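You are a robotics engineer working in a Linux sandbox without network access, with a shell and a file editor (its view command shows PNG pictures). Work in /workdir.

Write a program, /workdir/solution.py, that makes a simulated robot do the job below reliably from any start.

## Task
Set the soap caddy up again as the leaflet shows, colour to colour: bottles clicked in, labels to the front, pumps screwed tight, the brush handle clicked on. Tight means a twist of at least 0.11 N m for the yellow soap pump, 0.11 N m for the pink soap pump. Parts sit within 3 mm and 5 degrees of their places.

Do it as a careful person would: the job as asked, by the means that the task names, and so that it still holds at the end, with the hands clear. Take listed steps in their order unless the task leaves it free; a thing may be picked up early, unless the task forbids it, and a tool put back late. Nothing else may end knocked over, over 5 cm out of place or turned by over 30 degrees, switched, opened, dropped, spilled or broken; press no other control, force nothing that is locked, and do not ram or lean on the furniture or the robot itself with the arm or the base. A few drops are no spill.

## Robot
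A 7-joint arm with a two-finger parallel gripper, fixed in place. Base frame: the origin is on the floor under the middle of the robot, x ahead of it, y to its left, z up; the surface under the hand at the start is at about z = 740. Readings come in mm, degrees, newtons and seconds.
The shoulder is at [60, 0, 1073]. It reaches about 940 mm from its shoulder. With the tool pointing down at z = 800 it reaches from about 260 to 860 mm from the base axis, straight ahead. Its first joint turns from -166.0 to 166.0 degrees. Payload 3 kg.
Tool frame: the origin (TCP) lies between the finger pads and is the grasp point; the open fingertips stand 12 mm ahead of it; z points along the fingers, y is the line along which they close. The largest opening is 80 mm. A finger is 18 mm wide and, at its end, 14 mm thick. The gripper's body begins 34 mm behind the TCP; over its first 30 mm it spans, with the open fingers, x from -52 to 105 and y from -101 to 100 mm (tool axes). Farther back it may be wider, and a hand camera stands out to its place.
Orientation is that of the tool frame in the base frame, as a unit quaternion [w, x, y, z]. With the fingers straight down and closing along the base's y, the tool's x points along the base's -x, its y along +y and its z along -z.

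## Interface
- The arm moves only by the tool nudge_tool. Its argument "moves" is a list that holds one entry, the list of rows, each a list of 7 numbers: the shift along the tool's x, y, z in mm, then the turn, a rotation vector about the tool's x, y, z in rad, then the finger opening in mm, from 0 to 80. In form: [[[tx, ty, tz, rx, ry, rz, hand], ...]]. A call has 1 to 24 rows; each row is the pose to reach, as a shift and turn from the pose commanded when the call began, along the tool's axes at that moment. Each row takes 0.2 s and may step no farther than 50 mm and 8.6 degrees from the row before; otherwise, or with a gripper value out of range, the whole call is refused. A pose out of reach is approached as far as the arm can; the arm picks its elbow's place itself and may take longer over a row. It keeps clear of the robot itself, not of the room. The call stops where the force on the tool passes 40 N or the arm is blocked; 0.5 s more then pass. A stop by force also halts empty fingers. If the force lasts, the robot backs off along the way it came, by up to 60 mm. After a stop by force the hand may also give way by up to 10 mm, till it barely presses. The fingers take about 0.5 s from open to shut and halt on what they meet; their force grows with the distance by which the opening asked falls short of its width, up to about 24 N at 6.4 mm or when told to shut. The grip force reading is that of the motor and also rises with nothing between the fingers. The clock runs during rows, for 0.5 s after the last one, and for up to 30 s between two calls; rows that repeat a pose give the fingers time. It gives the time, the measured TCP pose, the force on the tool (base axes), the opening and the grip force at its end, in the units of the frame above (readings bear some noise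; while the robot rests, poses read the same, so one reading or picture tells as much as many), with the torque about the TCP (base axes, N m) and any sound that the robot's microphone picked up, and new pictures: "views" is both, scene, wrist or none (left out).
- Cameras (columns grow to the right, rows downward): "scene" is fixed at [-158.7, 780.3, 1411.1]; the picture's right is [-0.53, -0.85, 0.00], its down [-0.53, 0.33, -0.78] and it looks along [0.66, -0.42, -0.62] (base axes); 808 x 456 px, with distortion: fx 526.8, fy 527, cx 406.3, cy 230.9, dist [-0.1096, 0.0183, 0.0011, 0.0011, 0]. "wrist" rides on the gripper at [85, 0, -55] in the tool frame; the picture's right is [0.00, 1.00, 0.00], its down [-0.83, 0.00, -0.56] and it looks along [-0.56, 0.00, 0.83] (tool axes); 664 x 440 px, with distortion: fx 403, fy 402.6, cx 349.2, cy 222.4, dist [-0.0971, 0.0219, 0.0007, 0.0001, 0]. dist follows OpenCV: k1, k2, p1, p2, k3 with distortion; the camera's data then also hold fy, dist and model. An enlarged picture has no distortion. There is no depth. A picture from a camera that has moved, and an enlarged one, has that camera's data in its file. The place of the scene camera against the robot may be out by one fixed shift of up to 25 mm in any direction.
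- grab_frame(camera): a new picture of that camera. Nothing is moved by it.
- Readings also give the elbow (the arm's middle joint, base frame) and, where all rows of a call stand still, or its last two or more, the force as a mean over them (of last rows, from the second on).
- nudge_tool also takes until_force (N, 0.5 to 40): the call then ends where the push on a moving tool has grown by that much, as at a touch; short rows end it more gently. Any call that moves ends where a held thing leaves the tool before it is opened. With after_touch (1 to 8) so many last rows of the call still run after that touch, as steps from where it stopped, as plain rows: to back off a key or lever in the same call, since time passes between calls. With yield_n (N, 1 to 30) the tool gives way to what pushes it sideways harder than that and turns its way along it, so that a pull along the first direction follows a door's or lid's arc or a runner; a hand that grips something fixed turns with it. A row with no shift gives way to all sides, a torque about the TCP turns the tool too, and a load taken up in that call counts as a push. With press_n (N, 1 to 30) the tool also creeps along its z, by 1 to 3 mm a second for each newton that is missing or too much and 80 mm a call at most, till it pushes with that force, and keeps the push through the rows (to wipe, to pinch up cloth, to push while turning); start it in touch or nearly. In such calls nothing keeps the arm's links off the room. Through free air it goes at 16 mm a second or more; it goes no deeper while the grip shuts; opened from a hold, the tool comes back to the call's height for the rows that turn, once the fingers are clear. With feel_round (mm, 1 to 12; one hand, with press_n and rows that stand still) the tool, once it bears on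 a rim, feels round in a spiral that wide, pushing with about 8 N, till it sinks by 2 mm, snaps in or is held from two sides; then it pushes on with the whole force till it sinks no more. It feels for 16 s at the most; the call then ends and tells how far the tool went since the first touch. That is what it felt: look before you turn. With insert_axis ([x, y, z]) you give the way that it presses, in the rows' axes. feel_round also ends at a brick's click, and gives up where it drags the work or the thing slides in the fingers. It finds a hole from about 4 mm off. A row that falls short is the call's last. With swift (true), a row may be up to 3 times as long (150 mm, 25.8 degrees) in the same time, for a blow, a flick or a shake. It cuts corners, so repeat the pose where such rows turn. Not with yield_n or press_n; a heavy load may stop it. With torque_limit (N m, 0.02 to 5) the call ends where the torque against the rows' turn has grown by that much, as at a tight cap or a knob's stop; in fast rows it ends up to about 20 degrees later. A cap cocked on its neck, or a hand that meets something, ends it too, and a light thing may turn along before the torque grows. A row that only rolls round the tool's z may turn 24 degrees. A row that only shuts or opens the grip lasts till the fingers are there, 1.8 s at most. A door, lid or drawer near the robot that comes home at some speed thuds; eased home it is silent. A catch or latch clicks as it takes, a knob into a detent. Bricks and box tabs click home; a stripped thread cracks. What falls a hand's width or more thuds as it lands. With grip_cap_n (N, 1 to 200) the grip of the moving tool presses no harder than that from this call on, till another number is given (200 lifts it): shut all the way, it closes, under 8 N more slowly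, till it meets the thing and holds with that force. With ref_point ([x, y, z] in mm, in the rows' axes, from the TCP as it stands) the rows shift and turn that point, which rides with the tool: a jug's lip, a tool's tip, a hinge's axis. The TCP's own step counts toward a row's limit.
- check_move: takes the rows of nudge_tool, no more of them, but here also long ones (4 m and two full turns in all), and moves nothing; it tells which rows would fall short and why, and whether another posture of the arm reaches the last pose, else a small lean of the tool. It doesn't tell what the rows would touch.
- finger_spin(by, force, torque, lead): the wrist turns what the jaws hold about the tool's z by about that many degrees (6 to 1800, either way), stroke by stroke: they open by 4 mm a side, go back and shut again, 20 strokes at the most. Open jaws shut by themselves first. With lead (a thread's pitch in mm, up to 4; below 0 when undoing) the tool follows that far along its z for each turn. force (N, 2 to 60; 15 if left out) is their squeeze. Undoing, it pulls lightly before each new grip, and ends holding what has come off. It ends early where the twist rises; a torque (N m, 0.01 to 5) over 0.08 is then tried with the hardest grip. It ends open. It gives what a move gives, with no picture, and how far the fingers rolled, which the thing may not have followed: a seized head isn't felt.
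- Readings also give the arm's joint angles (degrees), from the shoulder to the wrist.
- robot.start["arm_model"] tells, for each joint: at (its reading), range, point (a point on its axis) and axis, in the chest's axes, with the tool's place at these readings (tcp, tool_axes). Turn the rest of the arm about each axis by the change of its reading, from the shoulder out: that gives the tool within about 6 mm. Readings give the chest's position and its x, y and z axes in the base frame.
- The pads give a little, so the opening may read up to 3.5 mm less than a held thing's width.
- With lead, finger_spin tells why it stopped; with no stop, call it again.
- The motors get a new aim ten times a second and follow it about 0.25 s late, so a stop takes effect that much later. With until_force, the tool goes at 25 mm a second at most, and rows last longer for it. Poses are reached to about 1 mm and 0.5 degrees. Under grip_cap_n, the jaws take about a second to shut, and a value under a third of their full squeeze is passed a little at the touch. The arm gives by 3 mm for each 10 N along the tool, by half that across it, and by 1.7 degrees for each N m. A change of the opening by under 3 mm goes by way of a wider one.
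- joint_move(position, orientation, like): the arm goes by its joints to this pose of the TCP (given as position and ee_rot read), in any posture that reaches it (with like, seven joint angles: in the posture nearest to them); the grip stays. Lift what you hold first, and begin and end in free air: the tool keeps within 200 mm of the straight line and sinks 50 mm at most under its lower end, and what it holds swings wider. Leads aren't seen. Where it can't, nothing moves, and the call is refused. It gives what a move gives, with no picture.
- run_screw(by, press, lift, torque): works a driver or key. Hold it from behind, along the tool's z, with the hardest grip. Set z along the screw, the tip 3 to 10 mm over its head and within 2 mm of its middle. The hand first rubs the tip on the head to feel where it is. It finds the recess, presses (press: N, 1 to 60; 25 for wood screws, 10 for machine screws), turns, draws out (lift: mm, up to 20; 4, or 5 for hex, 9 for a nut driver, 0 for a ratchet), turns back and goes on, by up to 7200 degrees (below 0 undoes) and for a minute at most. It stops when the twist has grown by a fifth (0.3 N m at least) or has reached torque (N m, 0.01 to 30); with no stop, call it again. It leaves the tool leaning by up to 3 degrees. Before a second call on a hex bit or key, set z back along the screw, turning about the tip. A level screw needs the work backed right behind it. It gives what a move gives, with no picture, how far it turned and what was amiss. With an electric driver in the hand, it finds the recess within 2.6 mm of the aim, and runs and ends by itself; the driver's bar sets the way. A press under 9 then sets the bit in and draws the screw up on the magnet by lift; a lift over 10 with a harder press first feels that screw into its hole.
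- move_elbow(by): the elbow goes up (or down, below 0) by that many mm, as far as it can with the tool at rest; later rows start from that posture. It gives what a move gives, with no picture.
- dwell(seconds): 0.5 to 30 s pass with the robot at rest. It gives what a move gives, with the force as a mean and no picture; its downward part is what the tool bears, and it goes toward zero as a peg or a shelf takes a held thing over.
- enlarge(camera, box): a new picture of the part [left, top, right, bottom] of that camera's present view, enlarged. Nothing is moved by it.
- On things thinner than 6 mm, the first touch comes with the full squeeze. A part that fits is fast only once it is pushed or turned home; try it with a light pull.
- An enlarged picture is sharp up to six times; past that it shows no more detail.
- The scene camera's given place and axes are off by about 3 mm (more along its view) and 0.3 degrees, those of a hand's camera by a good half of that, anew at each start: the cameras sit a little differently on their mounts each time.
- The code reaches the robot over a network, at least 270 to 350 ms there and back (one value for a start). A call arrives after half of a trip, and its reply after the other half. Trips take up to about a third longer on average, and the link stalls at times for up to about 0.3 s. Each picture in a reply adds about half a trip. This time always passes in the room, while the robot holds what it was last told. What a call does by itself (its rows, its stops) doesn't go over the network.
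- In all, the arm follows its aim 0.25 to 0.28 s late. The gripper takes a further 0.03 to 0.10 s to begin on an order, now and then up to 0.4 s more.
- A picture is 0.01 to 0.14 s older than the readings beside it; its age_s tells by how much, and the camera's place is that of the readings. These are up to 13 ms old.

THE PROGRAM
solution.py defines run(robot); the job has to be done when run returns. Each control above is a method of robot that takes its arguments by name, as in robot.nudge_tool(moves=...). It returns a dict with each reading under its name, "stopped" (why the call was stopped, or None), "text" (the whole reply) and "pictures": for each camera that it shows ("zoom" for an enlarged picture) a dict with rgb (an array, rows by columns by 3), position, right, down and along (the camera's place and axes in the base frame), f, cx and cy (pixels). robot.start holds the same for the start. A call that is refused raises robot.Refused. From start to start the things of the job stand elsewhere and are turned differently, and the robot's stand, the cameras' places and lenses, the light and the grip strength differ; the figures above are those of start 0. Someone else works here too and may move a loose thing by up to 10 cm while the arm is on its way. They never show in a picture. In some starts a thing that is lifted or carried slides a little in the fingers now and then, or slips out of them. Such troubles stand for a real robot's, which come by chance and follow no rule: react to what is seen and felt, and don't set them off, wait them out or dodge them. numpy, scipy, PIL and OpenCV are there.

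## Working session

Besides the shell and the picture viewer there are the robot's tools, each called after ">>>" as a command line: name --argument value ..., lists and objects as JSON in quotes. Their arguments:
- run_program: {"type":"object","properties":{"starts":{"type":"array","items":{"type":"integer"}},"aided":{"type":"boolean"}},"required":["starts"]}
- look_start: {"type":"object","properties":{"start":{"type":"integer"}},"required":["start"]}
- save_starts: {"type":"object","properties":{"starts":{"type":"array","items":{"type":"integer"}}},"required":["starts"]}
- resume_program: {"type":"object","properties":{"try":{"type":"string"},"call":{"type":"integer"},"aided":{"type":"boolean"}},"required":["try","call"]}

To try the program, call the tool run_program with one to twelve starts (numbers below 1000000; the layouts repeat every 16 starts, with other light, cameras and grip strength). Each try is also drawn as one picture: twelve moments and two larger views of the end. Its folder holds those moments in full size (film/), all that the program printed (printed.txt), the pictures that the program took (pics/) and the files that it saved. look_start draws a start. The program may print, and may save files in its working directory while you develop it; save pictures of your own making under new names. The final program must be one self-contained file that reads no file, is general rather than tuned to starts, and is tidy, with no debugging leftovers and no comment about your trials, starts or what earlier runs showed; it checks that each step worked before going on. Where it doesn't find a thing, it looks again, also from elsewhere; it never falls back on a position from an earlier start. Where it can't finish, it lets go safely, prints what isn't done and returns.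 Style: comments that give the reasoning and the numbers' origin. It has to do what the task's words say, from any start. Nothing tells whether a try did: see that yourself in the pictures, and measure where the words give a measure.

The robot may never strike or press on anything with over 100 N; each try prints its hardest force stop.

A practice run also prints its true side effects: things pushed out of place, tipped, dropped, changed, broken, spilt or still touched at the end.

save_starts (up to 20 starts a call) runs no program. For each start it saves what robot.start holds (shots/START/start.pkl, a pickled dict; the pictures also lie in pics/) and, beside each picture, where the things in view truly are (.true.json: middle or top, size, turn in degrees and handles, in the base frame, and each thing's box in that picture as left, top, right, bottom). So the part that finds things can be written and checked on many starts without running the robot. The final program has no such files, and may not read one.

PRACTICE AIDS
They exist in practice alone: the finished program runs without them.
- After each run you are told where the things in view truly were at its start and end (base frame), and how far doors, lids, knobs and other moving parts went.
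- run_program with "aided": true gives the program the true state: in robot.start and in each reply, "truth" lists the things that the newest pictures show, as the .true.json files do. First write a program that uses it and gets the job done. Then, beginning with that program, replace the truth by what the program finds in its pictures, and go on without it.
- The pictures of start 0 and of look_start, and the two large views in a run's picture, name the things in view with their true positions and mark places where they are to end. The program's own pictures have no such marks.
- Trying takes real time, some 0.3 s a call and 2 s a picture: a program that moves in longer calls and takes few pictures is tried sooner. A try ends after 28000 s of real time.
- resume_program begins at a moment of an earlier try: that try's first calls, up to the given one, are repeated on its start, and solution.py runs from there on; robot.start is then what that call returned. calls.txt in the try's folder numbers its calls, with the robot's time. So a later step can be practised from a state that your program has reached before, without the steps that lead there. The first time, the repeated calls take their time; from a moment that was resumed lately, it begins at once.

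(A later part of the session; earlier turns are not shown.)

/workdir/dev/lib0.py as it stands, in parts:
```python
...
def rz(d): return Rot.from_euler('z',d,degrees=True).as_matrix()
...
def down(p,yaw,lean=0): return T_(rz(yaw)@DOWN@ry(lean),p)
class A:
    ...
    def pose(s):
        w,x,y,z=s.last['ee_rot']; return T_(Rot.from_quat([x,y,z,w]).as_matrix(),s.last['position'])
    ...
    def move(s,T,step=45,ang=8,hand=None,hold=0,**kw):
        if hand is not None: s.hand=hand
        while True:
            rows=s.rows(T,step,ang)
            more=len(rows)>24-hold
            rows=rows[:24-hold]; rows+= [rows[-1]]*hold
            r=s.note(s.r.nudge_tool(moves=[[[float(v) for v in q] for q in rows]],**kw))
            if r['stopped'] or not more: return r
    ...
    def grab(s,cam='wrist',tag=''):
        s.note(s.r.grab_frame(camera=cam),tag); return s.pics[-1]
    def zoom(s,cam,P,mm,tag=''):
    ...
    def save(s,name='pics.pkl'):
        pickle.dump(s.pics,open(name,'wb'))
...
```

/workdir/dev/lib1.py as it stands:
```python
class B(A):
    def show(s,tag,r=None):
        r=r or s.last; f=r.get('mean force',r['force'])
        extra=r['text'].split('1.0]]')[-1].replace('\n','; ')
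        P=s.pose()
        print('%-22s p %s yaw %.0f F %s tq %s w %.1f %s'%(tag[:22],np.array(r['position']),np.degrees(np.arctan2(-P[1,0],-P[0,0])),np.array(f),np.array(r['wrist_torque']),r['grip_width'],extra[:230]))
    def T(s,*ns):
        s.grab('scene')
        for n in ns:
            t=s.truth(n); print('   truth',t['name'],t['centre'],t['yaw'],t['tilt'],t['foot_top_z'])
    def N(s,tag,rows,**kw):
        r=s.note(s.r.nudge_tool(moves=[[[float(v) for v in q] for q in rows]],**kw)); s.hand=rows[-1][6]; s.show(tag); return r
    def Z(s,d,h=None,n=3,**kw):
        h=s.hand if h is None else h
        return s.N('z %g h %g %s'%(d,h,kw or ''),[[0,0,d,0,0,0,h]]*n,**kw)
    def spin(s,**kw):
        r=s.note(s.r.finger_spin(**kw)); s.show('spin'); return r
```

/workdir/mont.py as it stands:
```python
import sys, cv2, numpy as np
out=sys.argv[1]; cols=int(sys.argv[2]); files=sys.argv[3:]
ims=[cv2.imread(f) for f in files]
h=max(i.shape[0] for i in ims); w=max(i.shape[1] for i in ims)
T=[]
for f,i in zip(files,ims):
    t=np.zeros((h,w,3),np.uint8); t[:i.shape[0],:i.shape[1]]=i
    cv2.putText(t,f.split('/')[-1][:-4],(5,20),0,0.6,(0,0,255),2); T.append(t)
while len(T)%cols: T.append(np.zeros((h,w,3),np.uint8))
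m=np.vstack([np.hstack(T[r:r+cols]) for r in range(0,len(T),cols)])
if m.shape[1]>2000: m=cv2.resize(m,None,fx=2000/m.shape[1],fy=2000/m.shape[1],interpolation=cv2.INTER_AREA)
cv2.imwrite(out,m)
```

>>> resume_program --try "019_start12" --call 189 --aided true

```text
start 12: the program ran to its end; ended at 307 s after 46 calls; force stops 0; side effects: none; picture: runs/020_start12/film.png
truly, at the start (base frame, mm): soap caddy middle [556.0, 387.0, 760.0], turned -87.0 degrees; sponge rack middle [289.0, 603.0, 763.0], turned 130.0 degrees; scouring sponge middle [459.0, 211.0, 768.0], turned -76.0 degrees; brush head middle [235.0, 478.0, 763.0], turned 141.0 degrees; dish soap bottle middle [390.0, 778.0, 796.0], turned -171.0 degrees; yellow soap pump middle [729.0, 265.0, 811.0], turned -42.0 degrees; hand soap bottle middle [409.0, 541.0, 796.0], turned -51.0 degrees; pink soap pump middle [770.0, 228.0, 811.0], turned -42.0 degrees; brush handle middle [818.0, 199.0, 806.0], turned -42.0 degrees
truly, at the end (base frame, mm): soap caddy middle [556.0, 387.0, 760.0], turned -87.0 degrees; sponge rack middle [555.0, 418.0, 777.0], turned 93.0 degrees; scouring sponge middle [459.0, 211.0, 768.0], turned -76.0 degrees; brush head middle [559.0, 336.0, 777.0], turned 17.0 degrees; yellow soap pump middle [730.0, 266.0, 811.0], turned -41.0 degrees; hand soap bottle middle [563.0, 274.0, 810.0], turned -89.0 degrees; pink soap pump middle [554.0, 270.0, 841.0], turned -66.0 degrees; brush handle middle [819.0, 199.0, 806.0], turned -44.0 degrees; drying stand middle [778.0, 237.0, 781.0], turned -41.0 degrees; leaflet middle [687.0, 663.0, 873.0], turned -42.0 degrees
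3 -0.01  0.3 ] tq [0.01 0.01 0.04] w 0.1 
z 1 h 0                p [558.4 336.8 863.6] yaw 94 F [0.01 0.29 0.13] tq [-0.01  0.   -0.03] w 0.1 
z 1 h 0                p [558.4 337.  862.6] yaw 94 F [ 0.05 -0.14  0.37] tq [ 0.    0.   -0.01] w 0.1 
z 1 h 0                p [558.5 337.  861.7] yaw 94 F [-0.11 -0.06  0.01] tq [-0.02  0.02  0.01] w 0.1 
z 1 h 0                p [558.5 337.1 860.7] yaw 94 F [-0.18  0.42  0.14] tq [ 0.   -0.03  0.01] w 0.1 
z 1 h 0                p [558.5 337.1 860.8] yaw 94 F [ 0.12 -0.09 -0.15] tq [-0.03 -0.03  0.02] w 0.1 
   truth brush handle [819.0, 199.0, 806.0] -44.0 1 [748.0, 864.0]
   truth brush head [559.0, 336.0, 777.0] 17.0 0 [754.0, 801.0]
z 0 h 45               p [558.4 337.1 860.4] yaw 94 F [-0.1   0.21 -0.07] tq [-0.04  0.01 -0.05] w 45.1 
z 0 h 0                p [558.4 337.1 860.4] yaw 94 F [-0.06  0.   -0.19] tq [ 0.    0.04 -0.01] w 0.0 
z -1.5 h 0             p [558.2 337.1 861.8] yaw 94 F [0.2  0.21 0.04] tq [-0.01  0.   -0.04] w 0.0 
z -1.5 h 0             p [558.3 337.2 863.5] yaw 94 F [ 0.    0.09 -0.03] tq [-0.01 -0.01 -0.01] w 0.0 
z -1.5 h 0             p [558.3 337.1 865.1] yaw 94 F [ 0.   -0.16  0.23] tq [ 0.   -0.01 -0.03] w 0.0 
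z -1.5 h 0             p [558.4 337.1 866.1] yaw 94 F [ 0.11 -0.17  0.22] tq [ 0.04 -0.01  0.03] w 0.0 
z -1.5 h 0             p [558.3 337.4 867.2] yaw 94 F [-0.01 -0.1   0.  ] tq [0.   0.02 0.  ] w 0.0 
z -1.5 h 0             p [558.3 337.2 868.4] yaw 94 F [ 0.39  0.08 -0.23] tq [0.   0.03 0.01] w 0.0 
z -1.5 h 0             p [558.2 337.2 870. ] yaw 94 F [0.17 0.02 0.05] tq [-0.01  0.01  0.  ] w 0.0 
z -1.5 h 0             p [558.1 337.  871.3] yaw 94 F [ 0.06  0.01 -0.21] tq [-0.02  0.04  0.  ] w 0.0 
   truth brush handle [819.0, 199.0, 806.0] -44.0 1 [748.0, 864.0]
   truth brush head [559.0, 336.0, 777.0] 17.0 0 [754.0, 801.0]
z 8 h 0                p [558.1 337.4 863.9] yaw 94 F [-0.17  0.14 -0.37] tq [-0.03  0.   -0.02] w 0.0 
z 2 h 0                p [557.9 337.5 861.4] yaw 94 F [ 0.12 -0.03  0.12] tq [ 0.01 -0.05  0.01] w 0.0 
z 2 h 0                p [557.9 337.2 860. ] yaw 94 F [ 0.47 -0.08 -0.03] tq [0.01 0.05 0.  ] w 0.0 
z 0 h 45               p [557.9 337.2 860.1] yaw 94 F [-0.07 -0.43 -0.28] tq [ 0.01 -0.02  0.  ] w 45.3 
z -45 h 45             p [558.5 336.4 904.3] yaw 94 F [ 0.12 -0.43  0.77] tq [ 0.01 -0.05  0.  ] w 45.3 
   truth brush handle [819.0, 199.0, 806.0] -44.0 1 [748.0, 864.0]
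   truth brush head [559.0, 336.0, 777.0] 17.0 0 [754.0, 801.0]
```

```bash
cd /workdir; cat runs/020_start12/printed.txt | cut -c1-250; ls runs/020_start12/pics | tail -8; python mont.py tmp/m.png 3 $(ls runs/019_start12/pics/*wrist.png | tail -3) $(ls runs/019_start12/pics/*zoom.png | tail -1) $(ls runs/020_start12/pics/*zoom.png | tail -2)
```

```text
z 3 h 0                p [558.7 337.1 883.8] yaw 94 F [-0.02 -0.02 -0.1 ] tq [ 0.   -0.03  0.01] w 0.1 
z 1 h 0                p [558.7 337.2 882.7] yaw 94 F [ 0.06 -0.27 -0.06] tq [ 0.   -0.03  0.01] w 0.1 
z 1 h 0                p [558.5 337.4 881.6] yaw 94 F [-0.05  0.07  0.36] tq [-0.01  0.02  0.01] w 0.1 
z 1 h 0                p [558.7 337.2 880.9] yaw 94 F [-0.31 -0.16  0.05] tq [ 0.   -0.03  0.01] w 0.1 
z 1 h 0                p [558.7 337.3 879.7] yaw 94 F [-0.32  0.17 -0.13] tq [-0.04 -0.03  0.  ] w 0.1 
z 1 h 0                p [558.6 337.1 878.9] yaw 94 F [-0.27 -0.07 -0.08] tq [0.01 0.01 0.  ] w 0.1 
z 1 h 0                p [558.8 337.2 877.7] yaw 94 F [ 0.22 -0.13 -0.18] tq [-0.01  0.   -0.03] w 0.1 
z 1 h 0                p [558.7 337.2 876.8] yaw 94 F [ 0.11  0.01 -0.27] tq [ 0.    0.01 -0.02] w 0.1 
z 1 h 0                p [558.6 337.1 875.8] yaw 94 F [-0.17  0.11 -0.08] tq [ 0.02 -0.01  0.03] w 0.1 
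z 1 h 0                p [558.8 337.4 875. ] yaw 94 F [ 0.04 -0.05  0.07] tq [ 0.01 -0.02  0.  ] w 0.1 
z 1 h 0                p [558.8 337.2 874.1] yaw 94 F [ 0.2   0.02 -0.24] tq [ 0.02 -0.01  0.  ] w 0.1 
z 1 h 0                p [558.  337.1 873. ] yaw 94 F [ 0.06 -0.25  0.04] tq [-0.02  0.03  0.01] w 0.1 
z 1 h 0                p [557.9 337.2 872. ] yaw 94 F [ 0.25 -0.42 -0.27] tq [-0.01  0.05 -0.02] w 0.1 
z 1 h 0                p [557.7 337.4 871.2] yaw 94 F [-0.15 -0.15 -0.04] tq [0.   0.03 0.01] w 0.1 
z 1 h 0                p [557.9 337.1 870. ] yaw 94 F [-0.1   0.21 -0.15] tq [ 0.03 -0.01 -0.01] w 0.1 
z 1 h 0                p [557.9 337.3 869. ] yaw 94 F [0.03 0.31 0.16] tq [-0.01  0.    0.  ] w 0.1 
z 1 h 0                p [557.9 337.1 868.2] yaw 94 F [0.03 0.12 0.11] tq [-0.02 -0.02  0.02] w 0.1 
z 1 h 0                p [558.9 337.1 867.1] yaw 94 F [ 0.09 -0.06  0.42] tq [-0.02  0.02 -0.02] w 0.1 
z 1 h 0                p [558.9 337.1 866.1] yaw 94 F [ 0.16  0.25 -0.12] tq [0.01 0.03 0.  ] w 0.1 
z 1 h 0                p [558.2 336.9 864.7] yaw 94 F [-0.13 -0.01  0.3 ] tq [0.01 0.01 0.04] w 0.1 
z 1 h 0                p [558.4 336.8 863.6] yaw 94 F [0.01 0.29 0.13] tq [-0.01  0.   -0.03] w 0.1 
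z 1 h 0                p [558.4 337.  862.6] yaw 94 F [ 0.05 -0.14  0.37] tq [ 0.    0.   -0.01] w 0.1 
z 1 h 0                p [558.5 337.  861.7] yaw 94 F [-0.11 -0.06  0.01] tq [-0.02  0.02  0.01] w 0.1 
z 1 h 0                p [558.5 337.1 860.7] yaw 94 F [-0.18  0.42  0.14] tq [ 0.   -0.03  0.01] w 0.1 
z 1 h 0                p [558.5 337.1 860.8] yaw 94 F [ 0.12 -0.09 -0.15] tq [-0.03 -0.03  0.02] w 0.1 
   truth brush handle [819.0, 199.0, 806.0] -44.0 1 [748.0, 864.0]
   truth brush head [559.0, 336.0, 777.0] 17.0 0 [754.0, 801.0]
z 0 h 45               p [558.4 337.1 860.4] yaw 94 F [-0.1   0.21 -0.07] tq [-0.04  0.01 -0.05] w 45.1 
z 0 h 0                p [558.4 337.1 860.4] yaw 94 F [-0.06  0.   -0.19] tq [ 0.    0.04 -0.01] w 0.0 
z -1.5 h 0             p [558.2 337.1 861.8] yaw 94 F [0.2  0.21 0.04] tq [-0.01  0.   -0.04] w 0.0 
z -1.5 h 0             p [558.3 337.2 863.5] yaw 94 F [ 0.    0.09 -0.03] tq [-0.01 -0.01 -0.01] w 0.0 
z -1.5 h 0             p [558.3 337.1 865.1] yaw 94 F [ 0.   -0.16  0.23] tq [ 0.   -0.01 -0.03] w 0.0 
z -1.5 h 0             p [558.4 337.1 866.1] yaw 94 F [ 0.11 -0.17  0.22] tq [ 0.04 -0.01  0.03] w 0.0 
z -1.5 h 0             p [558.3 337.4 867.2] yaw 94 F [-0.01 -0.1   0.  ] tq [0.   0.02 0.  ] w 0.0 
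z -1.5 h 0             p [558.3 337.2 868.4] yaw 94 F [ 0.39  0.08 -0.23] tq [0.   0.03 0.01] w 0.0 
z -1.5 h 0             p [558.2 337.2 870. ] yaw 94 F [0.17 0.02 0.05] tq [-0.01  0.01  0.  ] w 0.0 
z -1.5 h 0             p [558.1 337.  871.3] yaw 94 F [ 0.06  0.01 -0.21] tq [-0.02  0.04  0.  ] w 0.0 
   truth brush handle [819.0, 199.0, 806.0] -44.0 1 [748.0, 864.0]
   truth brush head [559.0, 336.0, 777.0] 17.0 0 [754.0, 801.0]
z 8 h 0                p [558.1 337.4 863.9] yaw 94 F [-0.17  0.14 -0.37] tq [-0.03  0.   -0.02] w 0.0 
z 2 h 0                p [557.9 337.5 861.4] yaw 94 F [ 0.12 -0.03  0.12] tq [ 0.01 -0.05  0.01] w 0.0 
z 2 h 0                p [557.9 337.2 860. ] yaw 94 F [ 0.47 -0.08 -0.03] tq [0.01 0.05 0.  ] w 0.0 
z 0 h 45               p [557.9 337.2 860.1] yaw 94 F [-0.07 -0.43 -0.28] tq [ 0.01 -0.02  0.  ] w 45.3 
z -45 h 45             p [558.5 336.4 904.3] yaw 94 F [ 0.12 -0.43  0.77] tq [ 0.01 -0.05  0.  ] w 45.3 
   truth brush handle [819.0, 199.0, 806.0] -44.0 1 [748.0, 864.0]
   truth brush head [559.0, 336.0, 777.0] 17.0 0 [754.0, 801.0]
270_scene.json
270_scene.png
271_wrist.json
271_wrist.png
272_zoom.json
272_zoom.png
273_zoom.json
273_zoom.png
```

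View /workdir/tmp/m.png

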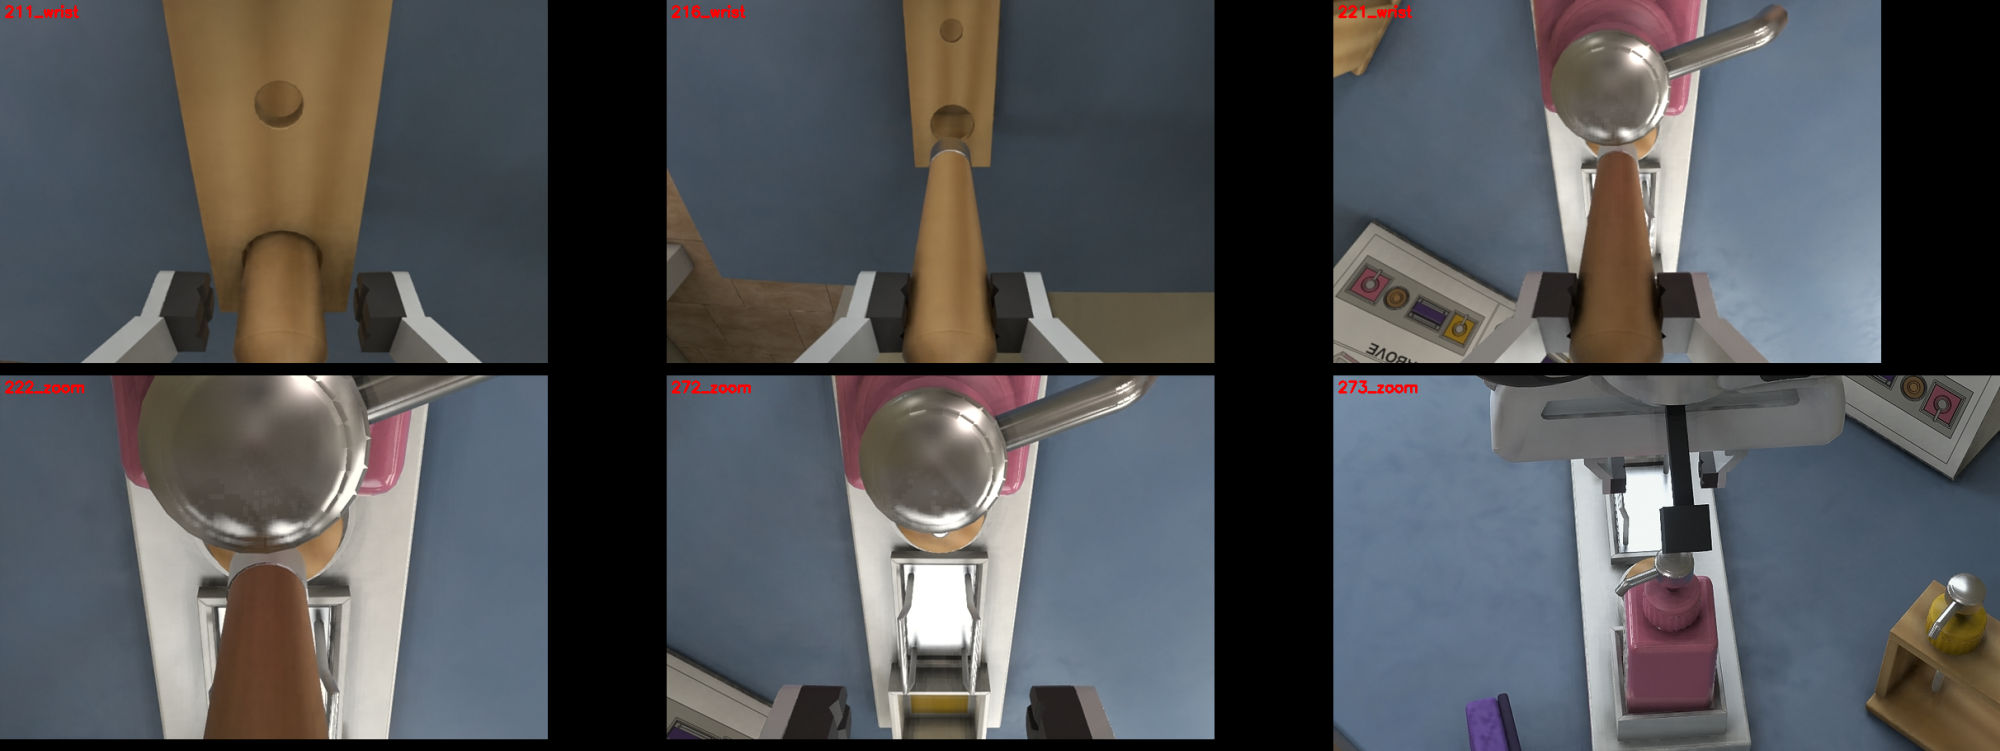

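```bash
cd /workdir/dev; cat > e15.py <<'EOF'
def run(robot):
    a=B(robot); a.hand=78
    C=np.array([556.1,386.75,0]); cy=-86.59
    def cad(x,z): return C+rz(cy)@np.array([x,0,z])+[0,0,740]
    def go(p,yaw,lean=0,h=1000):
        U=a.pose(); U[2,3]=max(h,U[2,3]); a.move(U)
        a.move(down([p[0],p[1],h],yaw,lean)); T=down(p,yaw,lean); a.move(T,step=30); a.move(T)
    a.hand=50; go([458.4,211.3,790],-76.5); a.Z(0,0,1); a.Z(-40)
    go(cad(-31,14+4+50+50),cy); a.grab('wrist','sponge over'); a.T('scouring sponge','sponge rack')
    a.move(down(cad(-31,14+4+50-8),cy),step=4,until_force=4); a.show('sponge in'); a.T('scouring sponge','sponge rack')
    a.Z(0,45,1); a.Z(-45);a.Z(-45); a.T('scouring sponge','sponge rack'); a.grab('wrist','sponge done')
    h=np.array([817.6,198.8,0])
    a.hand=45; go(h+[0,0,845],-42); a.show('at handle'); a.grab('wrist','handle open')
    a.Z(0,0,1); a.N('lift',[[0,0,-10*k,0,0,0,0] for k in range(1,12)]); a.T('brush handle'); a.grab('wrist','handle held')
    q=np.array([559.07,336.84,0])
    go(q+[0,0,905],3,h=1040); a.show('over'); a.T('brush handle','brush head'); a.grab('wrist','handle over'); a.zoom('wrist',q+[0,0,800],50,'handle over')
    a.Z(3)
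    for k in range(26):
        r=a.Z(1)
        if r['mean force'][2]>25 or 'snap' in r['text']: break
    a.T('brush handle','brush head')
    a.Z(2);a.Z(2)
    a.Z(0,45,1); a.Z(0,0,1)
    for k in range(10):
        r=a.Z(-1.5)
    a.T('brush handle','brush head')
    a.Z(8); a.Z(2); a.Z(2); a.Z(0,45,1); a.Z(-45); a.T('brush handle','brush head')
    a.grab('wrist','done'); a.zoom('wrist',np.array([559,337,820]),70,'done'); a.zoom('scene',np.array([559,337,820]),120,'done')
    a.save()
EOF
cat lib0.py lib1.py e15.py > ../solution.py
```

```text
(no output)
```

>>> resume_program --try "007_start12" --call 81 --aided true

```text
start 12: the program ran to its end; ended at 213 s after 87 calls; force stops 4, the hardest at 53 N; side effects: none; picture: runs/021_start12/film.png
truly, at the start (base frame, mm): soap caddy middle [556.0, 387.0, 760.0], turned -87.0 degrees; sponge rack middle [289.0, 603.0, 763.0], turned 130.0 degrees; scouring sponge middle [459.0, 211.0, 768.0], turned -76.0 degrees; brush head middle [235.0, 478.0, 763.0], turned 141.0 degrees; dish soap bottle middle [390.0, 778.0, 796.0], turned -171.0 degrees; yellow soap pump middle [729.0, 265.0, 811.0], turned -42.0 degrees; hand soap bottle middle [409.0, 541.0, 796.0], turned -51.0 degrees; pink soap pump middle [770.0, 228.0, 811.0], turned -42.0 degrees; brush handle middle [818.0, 199.0, 806.0], turned -42.0 degrees
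truly, at the end (base frame, mm): soap caddy middle [556.0, 387.0, 760.0], turned -86.0 degrees; sponge rack middle [914.0, 186.0, 763.0], turned -84.0 degrees; scouring sponge middle [492.0, 219.0, 760.0], turned -77.0 degrees; brush head middle [559.0, 336.0, 777.0], turned 18.0 degrees; yellow soap pump middle [729.0, 265.0, 811.0], turned -42.0 degrees; hand soap bottle middle [563.0, 274.0, 810.0], turned -86.0 degrees; pink soap pump middle [770.0, 229.0, 811.0], turned -41.0 degrees; brush handle middle [818.0, 199.0, 806.0], turned -41.0 degrees; drying stand middle [777.0, 236.0, 781.0], turned -42.0 degrees; leaflet middle [687.0, 663.0, 873.0], turned -42.0 degrees
3 N
z 0 h 0                p [558.4 336.1 871.8] yaw 3 F [-0.07  0.36 -0.23] tq [-0.01  0.01  0.02] w 0.0 ; stops so far: 4, the hardest at 53 N
z -1.5 h 0             p [558.3 336.1 873.3] yaw 3 F [-0.23 -0.14  0.07] tq [0.05 0.01 0.01] w 0.0 ; stops so far: 4, the hardest at 53 N
z -1.5 h 0             p [558.1 336.2 874.4] yaw 3 F [ 0.01  0.27 -0.23] tq [ 0.    0.02 -0.01] w 0.0 ; stops so far: 4, the hardest at 53 N
z -1.5 h 0             p [558.3 336.1 875.9] yaw 3 F [-0.2   0.05  0.47] tq [ 0.01 -0.01  0.01] w 0.0 ; stops so far: 4, the hardest at 53 N
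z -1.5 h 0             p [558.1 336.  877.4] yaw 3 F [0.13 0.28 0.41] tq [-0.02 -0.02  0.01] w 0.0 ; stops so far: 4, the hardest at 53 N
z -1.5 h 0             p [558.  336.  879.3] yaw 3 F [ 0.31 -0.15 -0.17] tq [-0.01 -0.03  0.02] w 0.0 ; stops so far: 4, the hardest at 53 N
z -1.5 h 0             p [558.  336.  880.6] yaw 3 F [ 0.13 -0.14  0.17] tq [ 0.01 -0.01  0.01] w 0.0 ; stops so far: 4, the hardest at 53 N
z -1.5 h 0             p [557.9 336.1 882. ] yaw 3 F [ 0.04 -0.2   0.07] tq [ 0.01  0.02 -0.01] w 0.0 ; stops so far: 4, the hardest at 53 N
z -1.5 h 0             p [558.  336.2 883.9] yaw 3 F [-0.14 -0.3  -0.15] tq [ 0.    0.   -0.03] w 0.0 ; stops so far: 4, the hardest at 53 N
z -1.5 h 0             p [557.7 336.1 885.3] yaw 3 F [0.03 0.18 0.14] tq [-0.02 -0.01  0.01] w 0.0 ; stops so far: 4, the hardest at 53 N
z -1.5 h 0             p [558.  336.  886.6] yaw 3 F [0.08 0.27 0.32] tq [0. 0. 0.] w 0.0 ; stops so far: 4, the hardest at 53 N
   truth brush handle [818.0, 199.0, 806.0] -41.0 0 [748.0, 864.0]
   truth brush head [559.0, 336.0, 777.0] 18.0 0 [754.0, 801.0]
z 8 h 0                p [557.8 336.2 879.4] yaw 3 F [-0.19  0.28  0.19] tq [ 0.03 -0.01 -0.03] w 0.0 ; stops so far: 4, the hardest at 53 N
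z 2 h 0                p [558.  336.2 877.3] yaw 3 F [ 0.21  0.   -0.06] tq [ 0.   -0.02  0.02] w 0.0 ; stops so far: 4, the hardest at 53 N
z 2 h 0                p [557.8 336.3 874.9] yaw 3 F [-0.27 -0.01  0.41] tq [-0.02 -0.01 -0.01] w 0.0 ; stops so far: 4, the hardest at 53 N
z 0 h 45               p [557.8 336.3 875. ] yaw 3 F [ 0.01 -0.05  0.05] tq [-0.03 -0.04  0.03] w 44.6 ; stops so far: 4, the hardest at 53 N
z -45 h 45             p [557.8 336.6 920. ] yaw 3 F [-0.28  0.04  0.88] tq [0.03 0.02 0.02] w 44.6 ; stops so far: 4, the hardest at 53 N
   truth brush handle [818.0, 199.0, 806.0] -41.0 0 [748.0, 864.0]
   truth brush head [559.0, 336.0, 777.0] 18.0 0 [754.0, 801.0]
```

```bash
cd /workdir; cat runs/021_start12/printed.txt | cut -c1-200; python mont.py tmp/m.png 3 $(ls runs/021_start12/pics/*wrist.png | tail -6) $(ls runs/021_start12/pics/*zoom.png | tail -3)
```

```text
z 0 h 0                p [461.4 212.5 810.6] yaw -76 F [-6.87  0.27 31.59] tq [ 0.06 -0.17 -0.03] w 0.0 ; stops so far: 2, the hardest at 40 N; stopped in row 1: the force on the tool passed its limit
z -40 h 0              p [458.4 211.4 845. ] yaw -76 F [-0.39 -0.59  0.92] tq [0.   0.01 0.02] w 0.0 ; stops so far: 2, the hardest at 40 N
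   truth scouring sponge [492.0, 219.0, 760.0] -77.0 73 [739.0, 782.0]
   truth sponge rack [555.0, 418.0, 777.0] 93.0 0 [754.0, 800.0]
sponge in              p [554.6 416.4 800.7] yaw -86 F [ 0.7  0.2 -0.9] tq [0.02 0.03 0.02] w 0.0 ; stops so far: 2, the hardest at 40 N
   truth scouring sponge [492.0, 219.0, 760.0] -77.0 73 [739.0, 782.0]
   truth sponge rack [555.0, 418.0, 777.0] 93.0 0 [754.0, 800.0]
z 0 h 45               p [554.8 416.7 800.9] yaw -87 F [1.14 1.15 2.12] tq [-0.04 -0.09 -0.08] w 28.3 ; stops so far: 2, the hardest at 40 N
z -45 h 45             p [554.8 417.2 844.1] yaw -86 F [-0.11 -0.08  0.24] tq [0.02 0.01 0.03] w 28.5 ; stops so far: 2, the hardest at 40 N
z -45 h 45             p [553.5 418.  889.5] yaw -86 F [-0.31 -0.22  0.21] tq [-0.02  0.03  0.02] w 28.5 ; stops so far: 2, the hardest at 40 N
   truth scouring sponge [492.0, 219.0, 760.0] -77.0 73 [739.0, 781.0]
   truth sponge rack [553.0, 417.0, 868.0] 95.0 4 [842.0, 894.0]
at handle              p [826.6 201.  905. ] yaw -42 F [0.3 0.9 3.8] tq [0.04 0.01 0.  ] w 26.9 ; stops so far: 4, the hardest at 53 N; stopped in row 2: the force on the tool passed its limit at 46 N
z 0 h 0                p [826.7 200.7 904.1] yaw -42 F [-0.08 -0.5   3.65] tq [-0.01  0.03  0.01] w 0.0 ; stops so far: 4, the hardest at 53 N
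lift                   p [ 821.4  199.6 1013.5] yaw -42 F [ 0.1  0.4 -0.3] tq [ 0.02  0.02 -0.01] w 0.0 ; stops so far: 4, the hardest at 53 N
   truth brush handle [818.0, 199.0, 806.0] -41.0 0 [748.0, 864.0]
over                   p [559.2 337.1 905.2] yaw 3 F [-0.5 -0.5 -0.4] tq [-0.02  0.    0.02] w 0.0 ; stops so far: 4, the hardest at 53 N
   truth brush handle [818.0, 199.0, 806.0] -41.0 0 [748.0, 864.0]
   truth brush head [559.0, 336.0, 777.0] 18.0 0 [754.0, 801.0]
z 3 h 0                p [558.3 337.2 901.4] yaw 3 F [-0.13  0.02  0.05] tq [-0.01 -0.01 -0.01] w 0.0 ; stops so far: 4, the hardest at 53 N
z 1 h 0                p [558.5 337.1 900.4] yaw 3 F [ 0.21  0.02 -0.15] tq [ 0.02  0.   -0.01] w 0.0 ; stops so far: 4, the hardest at 53 N
z 1 h 0                p [558.4 337.3 899.4] yaw 3 F [-0.21  0.12 -0.18] tq [ 0.02  0.04 -0.01] w 0.0 ; stops so far: 4, the hardest at 53 N
z 1 h 0                p [558.  336.6 899. ] yaw 3 F [ 0.06 -0.07 -0.31] tq [ 0.    0.   -0.01] w 0.0 ; stops so far: 4, the hardest at 53 N
z 1 h 0                p [557.9 336.7 897.8] yaw 3 F [-0.03  0.19 -0.11] tq [-0.04  0.02 -0.03] w 0.0 ; stops so far: 4, the hardest at 53 N
z 1 h 0                p [557.9 336.7 896.9] yaw 3 F [ 0.36 -0.07 -0.05] tq [0.   0.01 0.01] w 0.0 ; stops so far: 4, the hardest at 53 N
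z 1 h 0                p [557.8 336.6 895.9] yaw 3 F [-0.03  0.05 -0.31] tq [-0.01  0.   -0.01] w 0.0 ; stops so far: 4, the hardest at 53 N
z 1 h 0                p [557.8 336.8 894.9] yaw 3 F [-0.3   0.08 -0.16] tq [0.   0.01 0.01] w 0.0 ; stops so far: 4, the hardest at 53 N
z 1 h 0                p [557.8 336.6 893.9] yaw 3 F [-0.23 -0.16 -0.07] tq [ 0.    0.03 -0.06] w 0.0 ; stops so far: 4, the hardest at 53 N
z 1 h 0                p [558.  336.5 893. ] yaw 3 F [ 0.04 -0.13  0.12] tq [0.   0.03 0.03] w 0.0 ; stops so far: 4, the hardest at 53 N
z 1 h 0                p [558.  336.9 892. ] yaw 3 F [-0.12 -0.02 -0.41] tq [ 0.01 -0.01 -0.05] w 0.0 ; stops so far: 4, the hardest at 53 N
z 1 h 0                p [557.7 336.8 890.8] yaw 3 F [-0.01 -0.07  0.32] tq [-0.03  0.01  0.01] w 0.0 ; stops so far: 4, the hardest at 53 N
z 1 h 0                p [557.8 336.6 890.2] yaw 3 F [-0.16 -0.18 -0.18] tq [ 0.01 -0.03  0.01] w 0.0 ; stops so far: 4, the hardest at 53 N
z 1 h 0                p [557.9 336.6 889.1] yaw 3 F [-0.06 -0.05  0.1 ] tq [-0.03 -0.02 -0.03] w 0.0 ; stops so far: 4, the hardest at 53 N
z 1 h 0                p [557.8 336.8 888.1] yaw 3 F [-0.12 -0.23  0.11] tq [-0.04 -0.06 -0.01] w 0.0 ; stops so far: 4, the hardest at 53 N
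z 1 h 0                p [557.8 336.6 887. ] yaw 3 F [ 0.2  -0.11  0.03] tq [-0.02 -0.03  0.  ] w 0.0 ; stops so far: 4, the hardest at 53 N
z 1 h 0                p [557.8 336.6 886.2] yaw 3 F [0.11 0.19 0.01] tq [ 0.01 -0.01  0.01] w 0.0 ; stops so far: 4, the hardest at 53 N
z 1 h 0                p [557.8 336.8 885. ] yaw 3 F [-0.02 -0.32 -0.28] tq [0.01 0.   0.02] w 0.0 ; stops so far: 4, the hardest at 53 N
z 1 h 0                p [557.7 336.9 884.3] yaw 3 F [-0.23  0.09 -0.36] tq [ 0.    0.01 -0.03] w 0.0 ; stops so far: 4, the hardest at 53 N
z 1 h 0                p [557.8 335.7 883. ] yaw 3 F [ 0.36 -0.31 -0.15] tq [ 0.03  0.   -0.02] w 0.0 ; stops so far: 4, the hardest at 53 N
z 1 h 0                p [557.7 337.  882.2] yaw 3 F [-0.12 -0.02  0.24] tq [ 0.    0.02 -0.01] w 0.0 ; stops so far: 4, the hardest at 53 N
z 1 h 0                p [557.8 336.7 881.3] yaw 3 F [-0.34  0.08  0.09] tq [-0.01  0.   -0.02] w 0.0 ; stops so far: 4, the hardest at 53 N
z 1 h 0                p [557.7 336.8 880.2] yaw 3 F [ 0.02  0.44 -0.09] tq [0.02 0.02 0.02] w 0.0 ; stops so far: 4, the hardest at 53 N
z 1 h 0                p [557.9 336.7 879.4] yaw 3 F [ 0.08 -0.33 -0.22] tq [ 0.01 -0.01 -0.03] w 0.0 ; stops so far: 4, the hardest at 53 N
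z 1 h 0                p [557.9 336.7 878.3] yaw 3 F [-0.04 -0.04  0.1 ] tq [-0.02  0.    0.  ] w 0.0 ; stops so far: 4, the hardest at 53 N
z 1 h 0                p [557.8 337.  876.7] yaw 3 F [-0.1  -0.21 -0.15] tq [0.03 0.02 0.  ] w 0.0 ; stops so far: 4, the hardest at 53 N
z 1 h 0                p [557.6 335.9 875.8] yaw 3 F [ 0.22  0.14 -0.24] tq [-0.01  0.    0.04] w 0.0 ; stops so far: 4, the hardest at 53 N
   truth brush handle [818.0, 199.0, 806.0] -41.0 0 [748.0, 864.0]
   truth brush head [559.0, 336.0, 777.0] 18.0 0 [754.0, 801.0]
z 2 h 0                p [558.  336.  873.9] yaw 3 F [ 0.21  0.23 -0.11] tq [-0.01 -0.01  0.02] w 0.0 ; stops so far: 4, the hardest at 53 N
z 2 h 0                p [557.7 336.1 872. ] yaw 3 F [-0.06 -0.03  0.2 ] tq [ 0.02  0.   -0.03] w 0.0 ; stops so far: 4, the hardest at 53 N
z 0 h 45               p [558.5 336.1 871.9] yaw 3 F [ 0.13 -0.23  0.14] tq [ 0.   -0.01 -0.01] w 44.7 ; stops so far: 4, the hardest at 53 N
z 0 h 0                p [558.4 336.1 871.8] yaw 3 F [-0.07  0.36 -0.23] tq [-0.01  0.01  0.02] w 0.0 ; stops so far: 4, the hardest at 53 N
z -1.5 h 0             p [558.3 336.1 873.3] yaw 3 F [-0.23 -0.14  0.07] tq [0.05 0.01 0.01] w 0.0 ; stops so far: 4, the hardest at 53 N
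z -1.5 h 0             p [558.1 336.2 874.4] yaw 3 F [ 0.01  0.27 -0.23] tq [ 0.    0.02 -0.01] w 0.0 ; stops so far: 4, the hardest at 53 N
z -1.5 h 0             p [558.3 336.1 875.9] yaw 3 F [-0.2   0.05  0.47] tq [ 0.01 -0.01  0.01] w 0.0 ; stops so far: 4, the hardest at 53 N
z -1.5 h 0             p [558.1 336.  877.4] yaw 3 F [0.13 0.28 0.41] tq [-0.02 -0.02  0.01] w 0.0 ; stops so far: 4, the hardest at 53 N
z -1.5 h 0             p [558.  336.  879.3] yaw 3 F [ 0.31 -0.15 -0.17] tq [-0.01 -0.03  0.02] w 0.0 ; stops so far: 4, the hardest at 53 N
z -1.5 h 0             p [558.  336.  880.6] yaw 3 F [ 0.13 -0.14  0.17] tq [ 0.01 -0.01  0.01] w 0.0 ; stops so far: 4, the hardest at 53 N
z -1.5 h 0             p [557.9 336.1 882. ] yaw 3 F [ 0.04 -0.2   0.07] tq [ 0.01  0.02 -0.01] w 0.0 ; stops so far: 4, the hardest at 53 N
z -1.5 h 0             p [558.  336.2 883.9] yaw 3 F [-0.14 -0.3  -0.15] tq [ 0.    0.   -0.03] w 0.0 ; stops so far: 4, the hardest at 53 N
z -1.5 h 0             p [557.7 336.1 885.3] yaw 3 F [0.03 0.18 0.14] tq [-0.02 -0.01  0.01] w 0.0 ; stops so far: 4, the hardest at 53 N
z -1.5 h 0             p [558.  336.  886.6] yaw 3 F [0.08 0.27 0.32] tq [0. 0. 0.] w 0.0 ; stops so far: 4, the hardest at 53 N
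   truth brush handle [818.0, 199.0, 806.0] -41.0 0 [748.0, 864.0]
   truth brush head [559.0, 336.0, 777.0] 18.0 0 [754.0, 801.0]
z 8 h 0                p [557.8 336.2 879.4] yaw 3 F [-0.19  0.28  0.19] tq [ 0.03 -0.01 -0.03] w 0.0 ; stops so far: 4, the hardest at 53 N
z 2 h 0                p [558.  336.2 877.3] yaw 3 F [ 0.21  0.   -0.06] tq [ 0.   -0.02  0.02] w 0.0 ; stops so far: 4, the hardest at 53 N
z 2 h 0                p [557.8 336.3 874.9] yaw 3 F [-0.27 -0.01  0.41] tq [-0.02 -0.01 -0.01] w 0.0 ; stops so far: 4, the hardest at 53 N
z 0 h 45               p [557.8 336.3 875. ] yaw 3 F [ 0.01 -0.05  0.05] tq [-0.03 -0.04  0.03] w 44.6 ; stops so far: 4, the hardest at 53 N
z -45 h 45             p [557.8 336.6 920. ] yaw 3 F [-0.28  0.04  0.88] tq [0.03 0.02 0.02] w 44.6 ; stops so far: 4, the hardest at 53 N
   truth brush handle [818.0, 199.0, 806.0] -41.0 0 [748.0, 864.0]
   truth brush head [559.0, 336.0, 777.0] 18.0 0 [754.0, 801.0]
```

View /workdir/tmp/m.png

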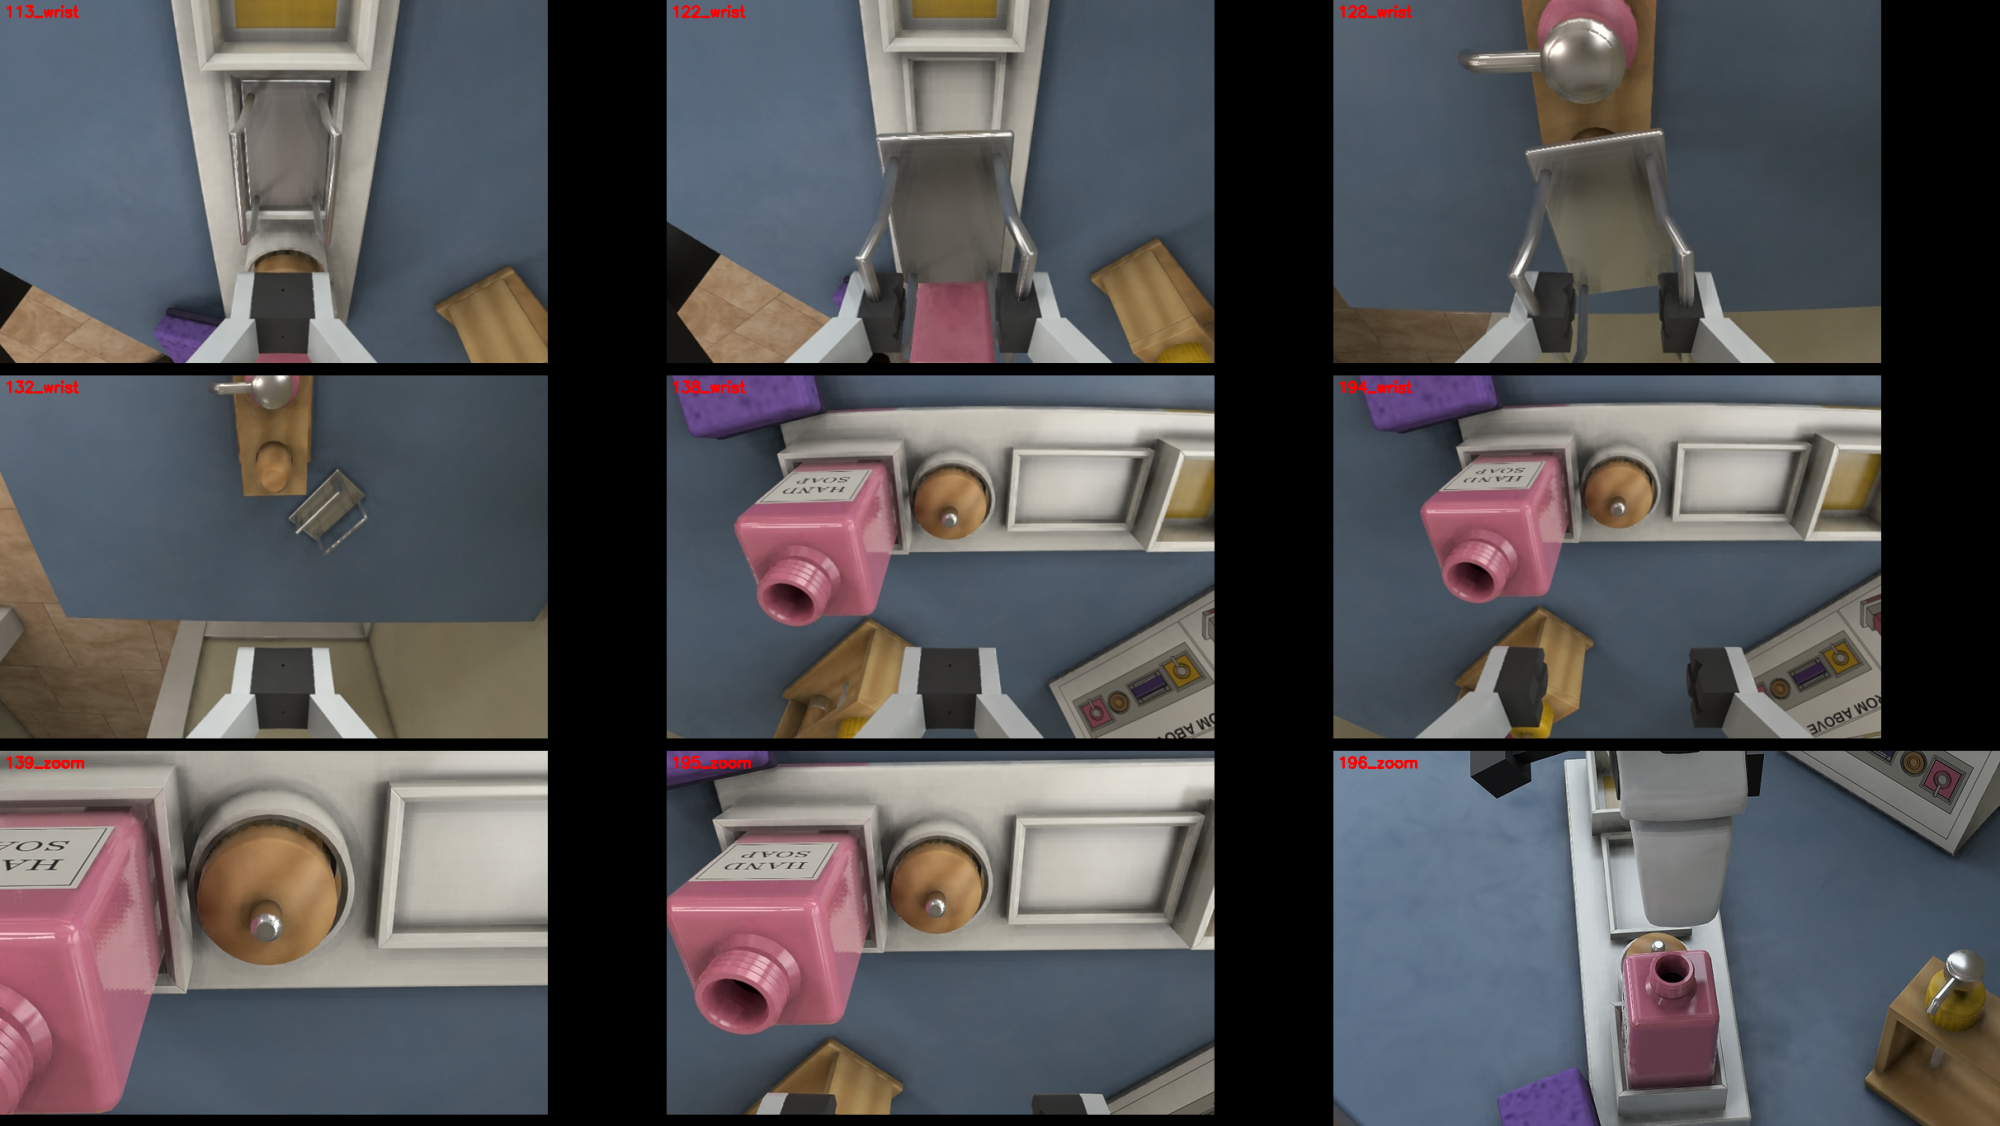

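```bash
cd /workdir/dev; sed -n 18,30p ../runs/007_start12/calls.txt; cat > e15.py <<'EOF'
def run(robot):
    a=B(robot); a.hand=78
    C=np.array([556.1,386.75,0]); cy=-86.59
    def cad(x,z): return C+rz(cy)@np.array([x,0,z])+[0,0,740]
    def go(p,yaw,lean=0,h=1000):
        U=a.pose(); U[2,3]=max(h,U[2,3]); a.move(U)
        a.move(down([p[0],p[1],h],yaw,lean)); T=down(p,yaw,lean); r=a.move(T,step=30); assert not r['stopped']; a.move(T)
    h=np.array([817.6,198.8,0])
    a.hand=45; go(h+[0,0,845],-42); a.show('at handle'); a.grab('wrist','handle open')
    a.Z(0,0,1); r=a.N('lift',[[0,0,-10*k,0,0,0,0] for k in range(1,12)]); assert r['grip_width']>20; a.T('brush handle'); a.grab('wrist','handle held')
    q=np.array([559.07,336.84,0])
    go(q+[0,0,905],3,h=1040); a.show('over'); a.T('brush handle','brush head'); a.grab('wrist','handle over'); a.zoom('wrist',q+[0,0,800],50,'handle over')
    a.Z(6)
    for k in range(20):
        r=a.Z(1.2)
        if r['mean force'][2]>25 or 'snap' in r['text']: break
    a.T('brush handle','brush head')
    a.Z(2);a.Z(2)
    a.Z(0,45,1); a.Z(0,0,1)
    for k in range(6):
        r=a.Z(-2.5)
    a.T('brush handle','brush head')
    a.Z(9); a.Z(3); a.Z(3); a.Z(0,45,1); a.Z(-45); a.T('brush handle','brush head')
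    a.grab('wrist','done'); a.zoom('wrist',np.array([559,337,820]),70,'done'); a.zoom('scene',np.array([559,337,820]),120,'done')
    a.save()
EOF
cat lib0.py lib1.py e15.py > ../solution.py
```

```text
18 22.7 s nudge_tool
19 23.7 s nudge_tool
20 24.0 s grab_frame
21 24.4 s enlarge
22 24.9 s grab_frame
23 27.5 s nudge_tool
24 27.8 s grab_frame
25 29.2 s nudge_tool
26 30.5 s nudge_tool
27 30.9 s grab_frame
28 32.5 s nudge_tool
29 36.3 s nudge_tool
30 38.6 s nudge_tool
```

>>> resume_program --try "007_start12" --call 81 --aided true

```text
start 12: the program ran to its end; ended at 158 s after 49 calls; force stops 0; side effects: none; picture: runs/022_start12/film.png
truly, at the start (base frame, mm): soap caddy middle [556.0, 387.0, 760.0], turned -87.0 degrees; sponge rack middle [289.0, 603.0, 763.0], turned 130.0 degrees; scouring sponge middle [459.0, 211.0, 768.0], turned -76.0 degrees; brush head middle [235.0, 478.0, 763.0], turned 141.0 degrees; dish soap bottle middle [390.0, 778.0, 796.0], turned -171.0 degrees; yellow soap pump middle [729.0, 265.0, 811.0], turned -42.0 degrees; hand soap bottle middle [409.0, 541.0, 796.0], turned -51.0 degrees; pink soap pump middle [770.0, 228.0, 811.0], turned -42.0 degrees; brush handle middle [818.0, 199.0, 806.0], turned -42.0 degrees
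truly, at the end (base frame, mm): soap caddy middle [556.0, 387.0, 760.0], turned -87.0 degrees; sponge rack middle [555.0, 418.0, 777.0], turned 93.0 degrees; scouring sponge middle [459.0, 211.0, 768.0], turned -76.0 degrees; brush head middle [559.0, 337.0, 777.0], turned 17.0 degrees; yellow soap pump middle [729.0, 265.0, 811.0], turned -42.0 degrees; hand soap bottle middle [563.0, 274.0, 810.0], turned -87.0 degrees; pink soap pump middle [770.0, 228.0, 811.0], turned -42.0 degrees; brush handle middle [559.0, 337.0, 848.0], turned 3.0 degrees; drying stand middle [777.0, 236.0, 781.0], turned -42.0 degrees; leaflet middle [687.0, 663.0, 873.0], turned -42.0 degrees
1  -0.53] tq [-0.03  0.   -0.02] w 24.4 
z 1.2 h 0              p [558.8 336.8 890.4] yaw 3 F [-0.34 -0.12 -0.23] tq [0.   0.   0.03] w 24.4 
z 1.2 h 0              p [558.7 337.1 888.7] yaw 3 F [ 0.04 -0.35 -0.33] tq [ 0.    0.   -0.01] w 24.4 
z 1.2 h 0              p [558.8 336.7 887.6] yaw 3 F [0.06 0.04 0.24] tq [-0.01 -0.01 -0.01] w 24.4 
z 1.2 h 0              p [558.8 336.8 887.4] yaw 3 F [ 0.08 -0.15  2.38] tq [ 0.02 -0.01  0.  ] w 24.4 
z 1.2 h 0              p [558.8 336.9 886.3] yaw 3 F [ 0.13 -0.12  2.9 ] tq [-0.03  0.04  0.  ] w 24.4 ; heard: snap
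   truth brush handle [559.0, 337.0, 848.0] 3.0 0 [790.0, 906.0]
   truth brush head [559.0, 337.0, 777.0] 17.0 0 [754.0, 801.0]
z 2 h 0                p [559.  337.1 886.2] yaw 3 F [-0.86 -0.34  6.96] tq [-0.03  0.08  0.04] w 24.4 
z 2 h 0                p [559.4 337.3 886.4] yaw 3 F [-1.45 -0.67 11.1 ] tq [-0.08  0.13  0.02] w 24.4 
z 0 h 45               p [559.1 337.1 886.4] yaw 3 F [ 0.49 -0.08  0.18] tq [0.   0.02 0.02] w 45.0 
z 0 h 0                p [559.2 337.3 886.6] yaw 3 F [-0.14 -0.15 -0.09] tq [-0.02  0.    0.02] w 24.2 
z -2.5 h 0             p [559.  337.4 886.5] yaw 3 F [-0.33 -0.5   5.13] tq [-0.07  0.01  0.03] w 24.2 
z -2.5 h 0             p [559.1 336.8 886.5] yaw 3 F [-0.05  0.8   2.56] tq [ 0.07 -0.02  0.  ] w 24.2 
z -2.5 h 0             p [558.6 336.5 888.2] yaw 3 F [ 0.   -0.24 -1.  ] tq [ 0.    0.01 -0.02] w 24.2 
z -2.5 h 0             p [558.7 336.6 890.6] yaw 3 F [-0.07  0.23 -0.49] tq [0.   0.01 0.01] w 24.2 
z -2.5 h 0             p [558.6 336.7 893.5] yaw 3 F [ 0.21  0.   -0.83] tq [ 0.02 -0.02  0.  ] w 24.2 
z -2.5 h 0             p [558.6 336.7 895.5] yaw 3 F [ 0.24  0.05 -0.55] tq [0.01 0.03 0.04] w 24.2 
   truth brush handle [558.0, 337.0, 857.0] 3.0 0 [799.0, 915.0]
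   truth brush head [558.0, 336.0, 787.0] 17.0 0 [763.0, 810.0]
z 9 h 0                p [558.6 336.9 887.1] yaw 3 F [ 0.09  0.08 -0.88] tq [0.01 0.   0.01] w 24.2 
z 3 h 0                p [558.8 337.1 886.4] yaw 3 F [-0.69 -0.78  4.51] tq [ 0.    0.08 -0.01] w 24.2 
z 3 h 0                p [559.5 337.4 886.3] yaw 3 F [-1.37 -1.32  9.58] tq [-0.08  0.1   0.03] w 24.2 
z 0 h 45               p [559.4 337.3 886.5] yaw 3 F [-0.5  -0.21  0.13] tq [0.   0.01 0.01] w 45.0 
z -45 h 45             p [559.8 336.8 925.8] yaw 3 F [-0.23 -0.04  1.02] tq [ 0.   -0.04  0.01] w 45.0 
   truth brush handle [559.0, 337.0, 848.0] 3.0 0 [790.0, 906.0]
   truth brush head [559.0, 337.0, 777.0] 17.0 0 [754.0, 801.0]
```

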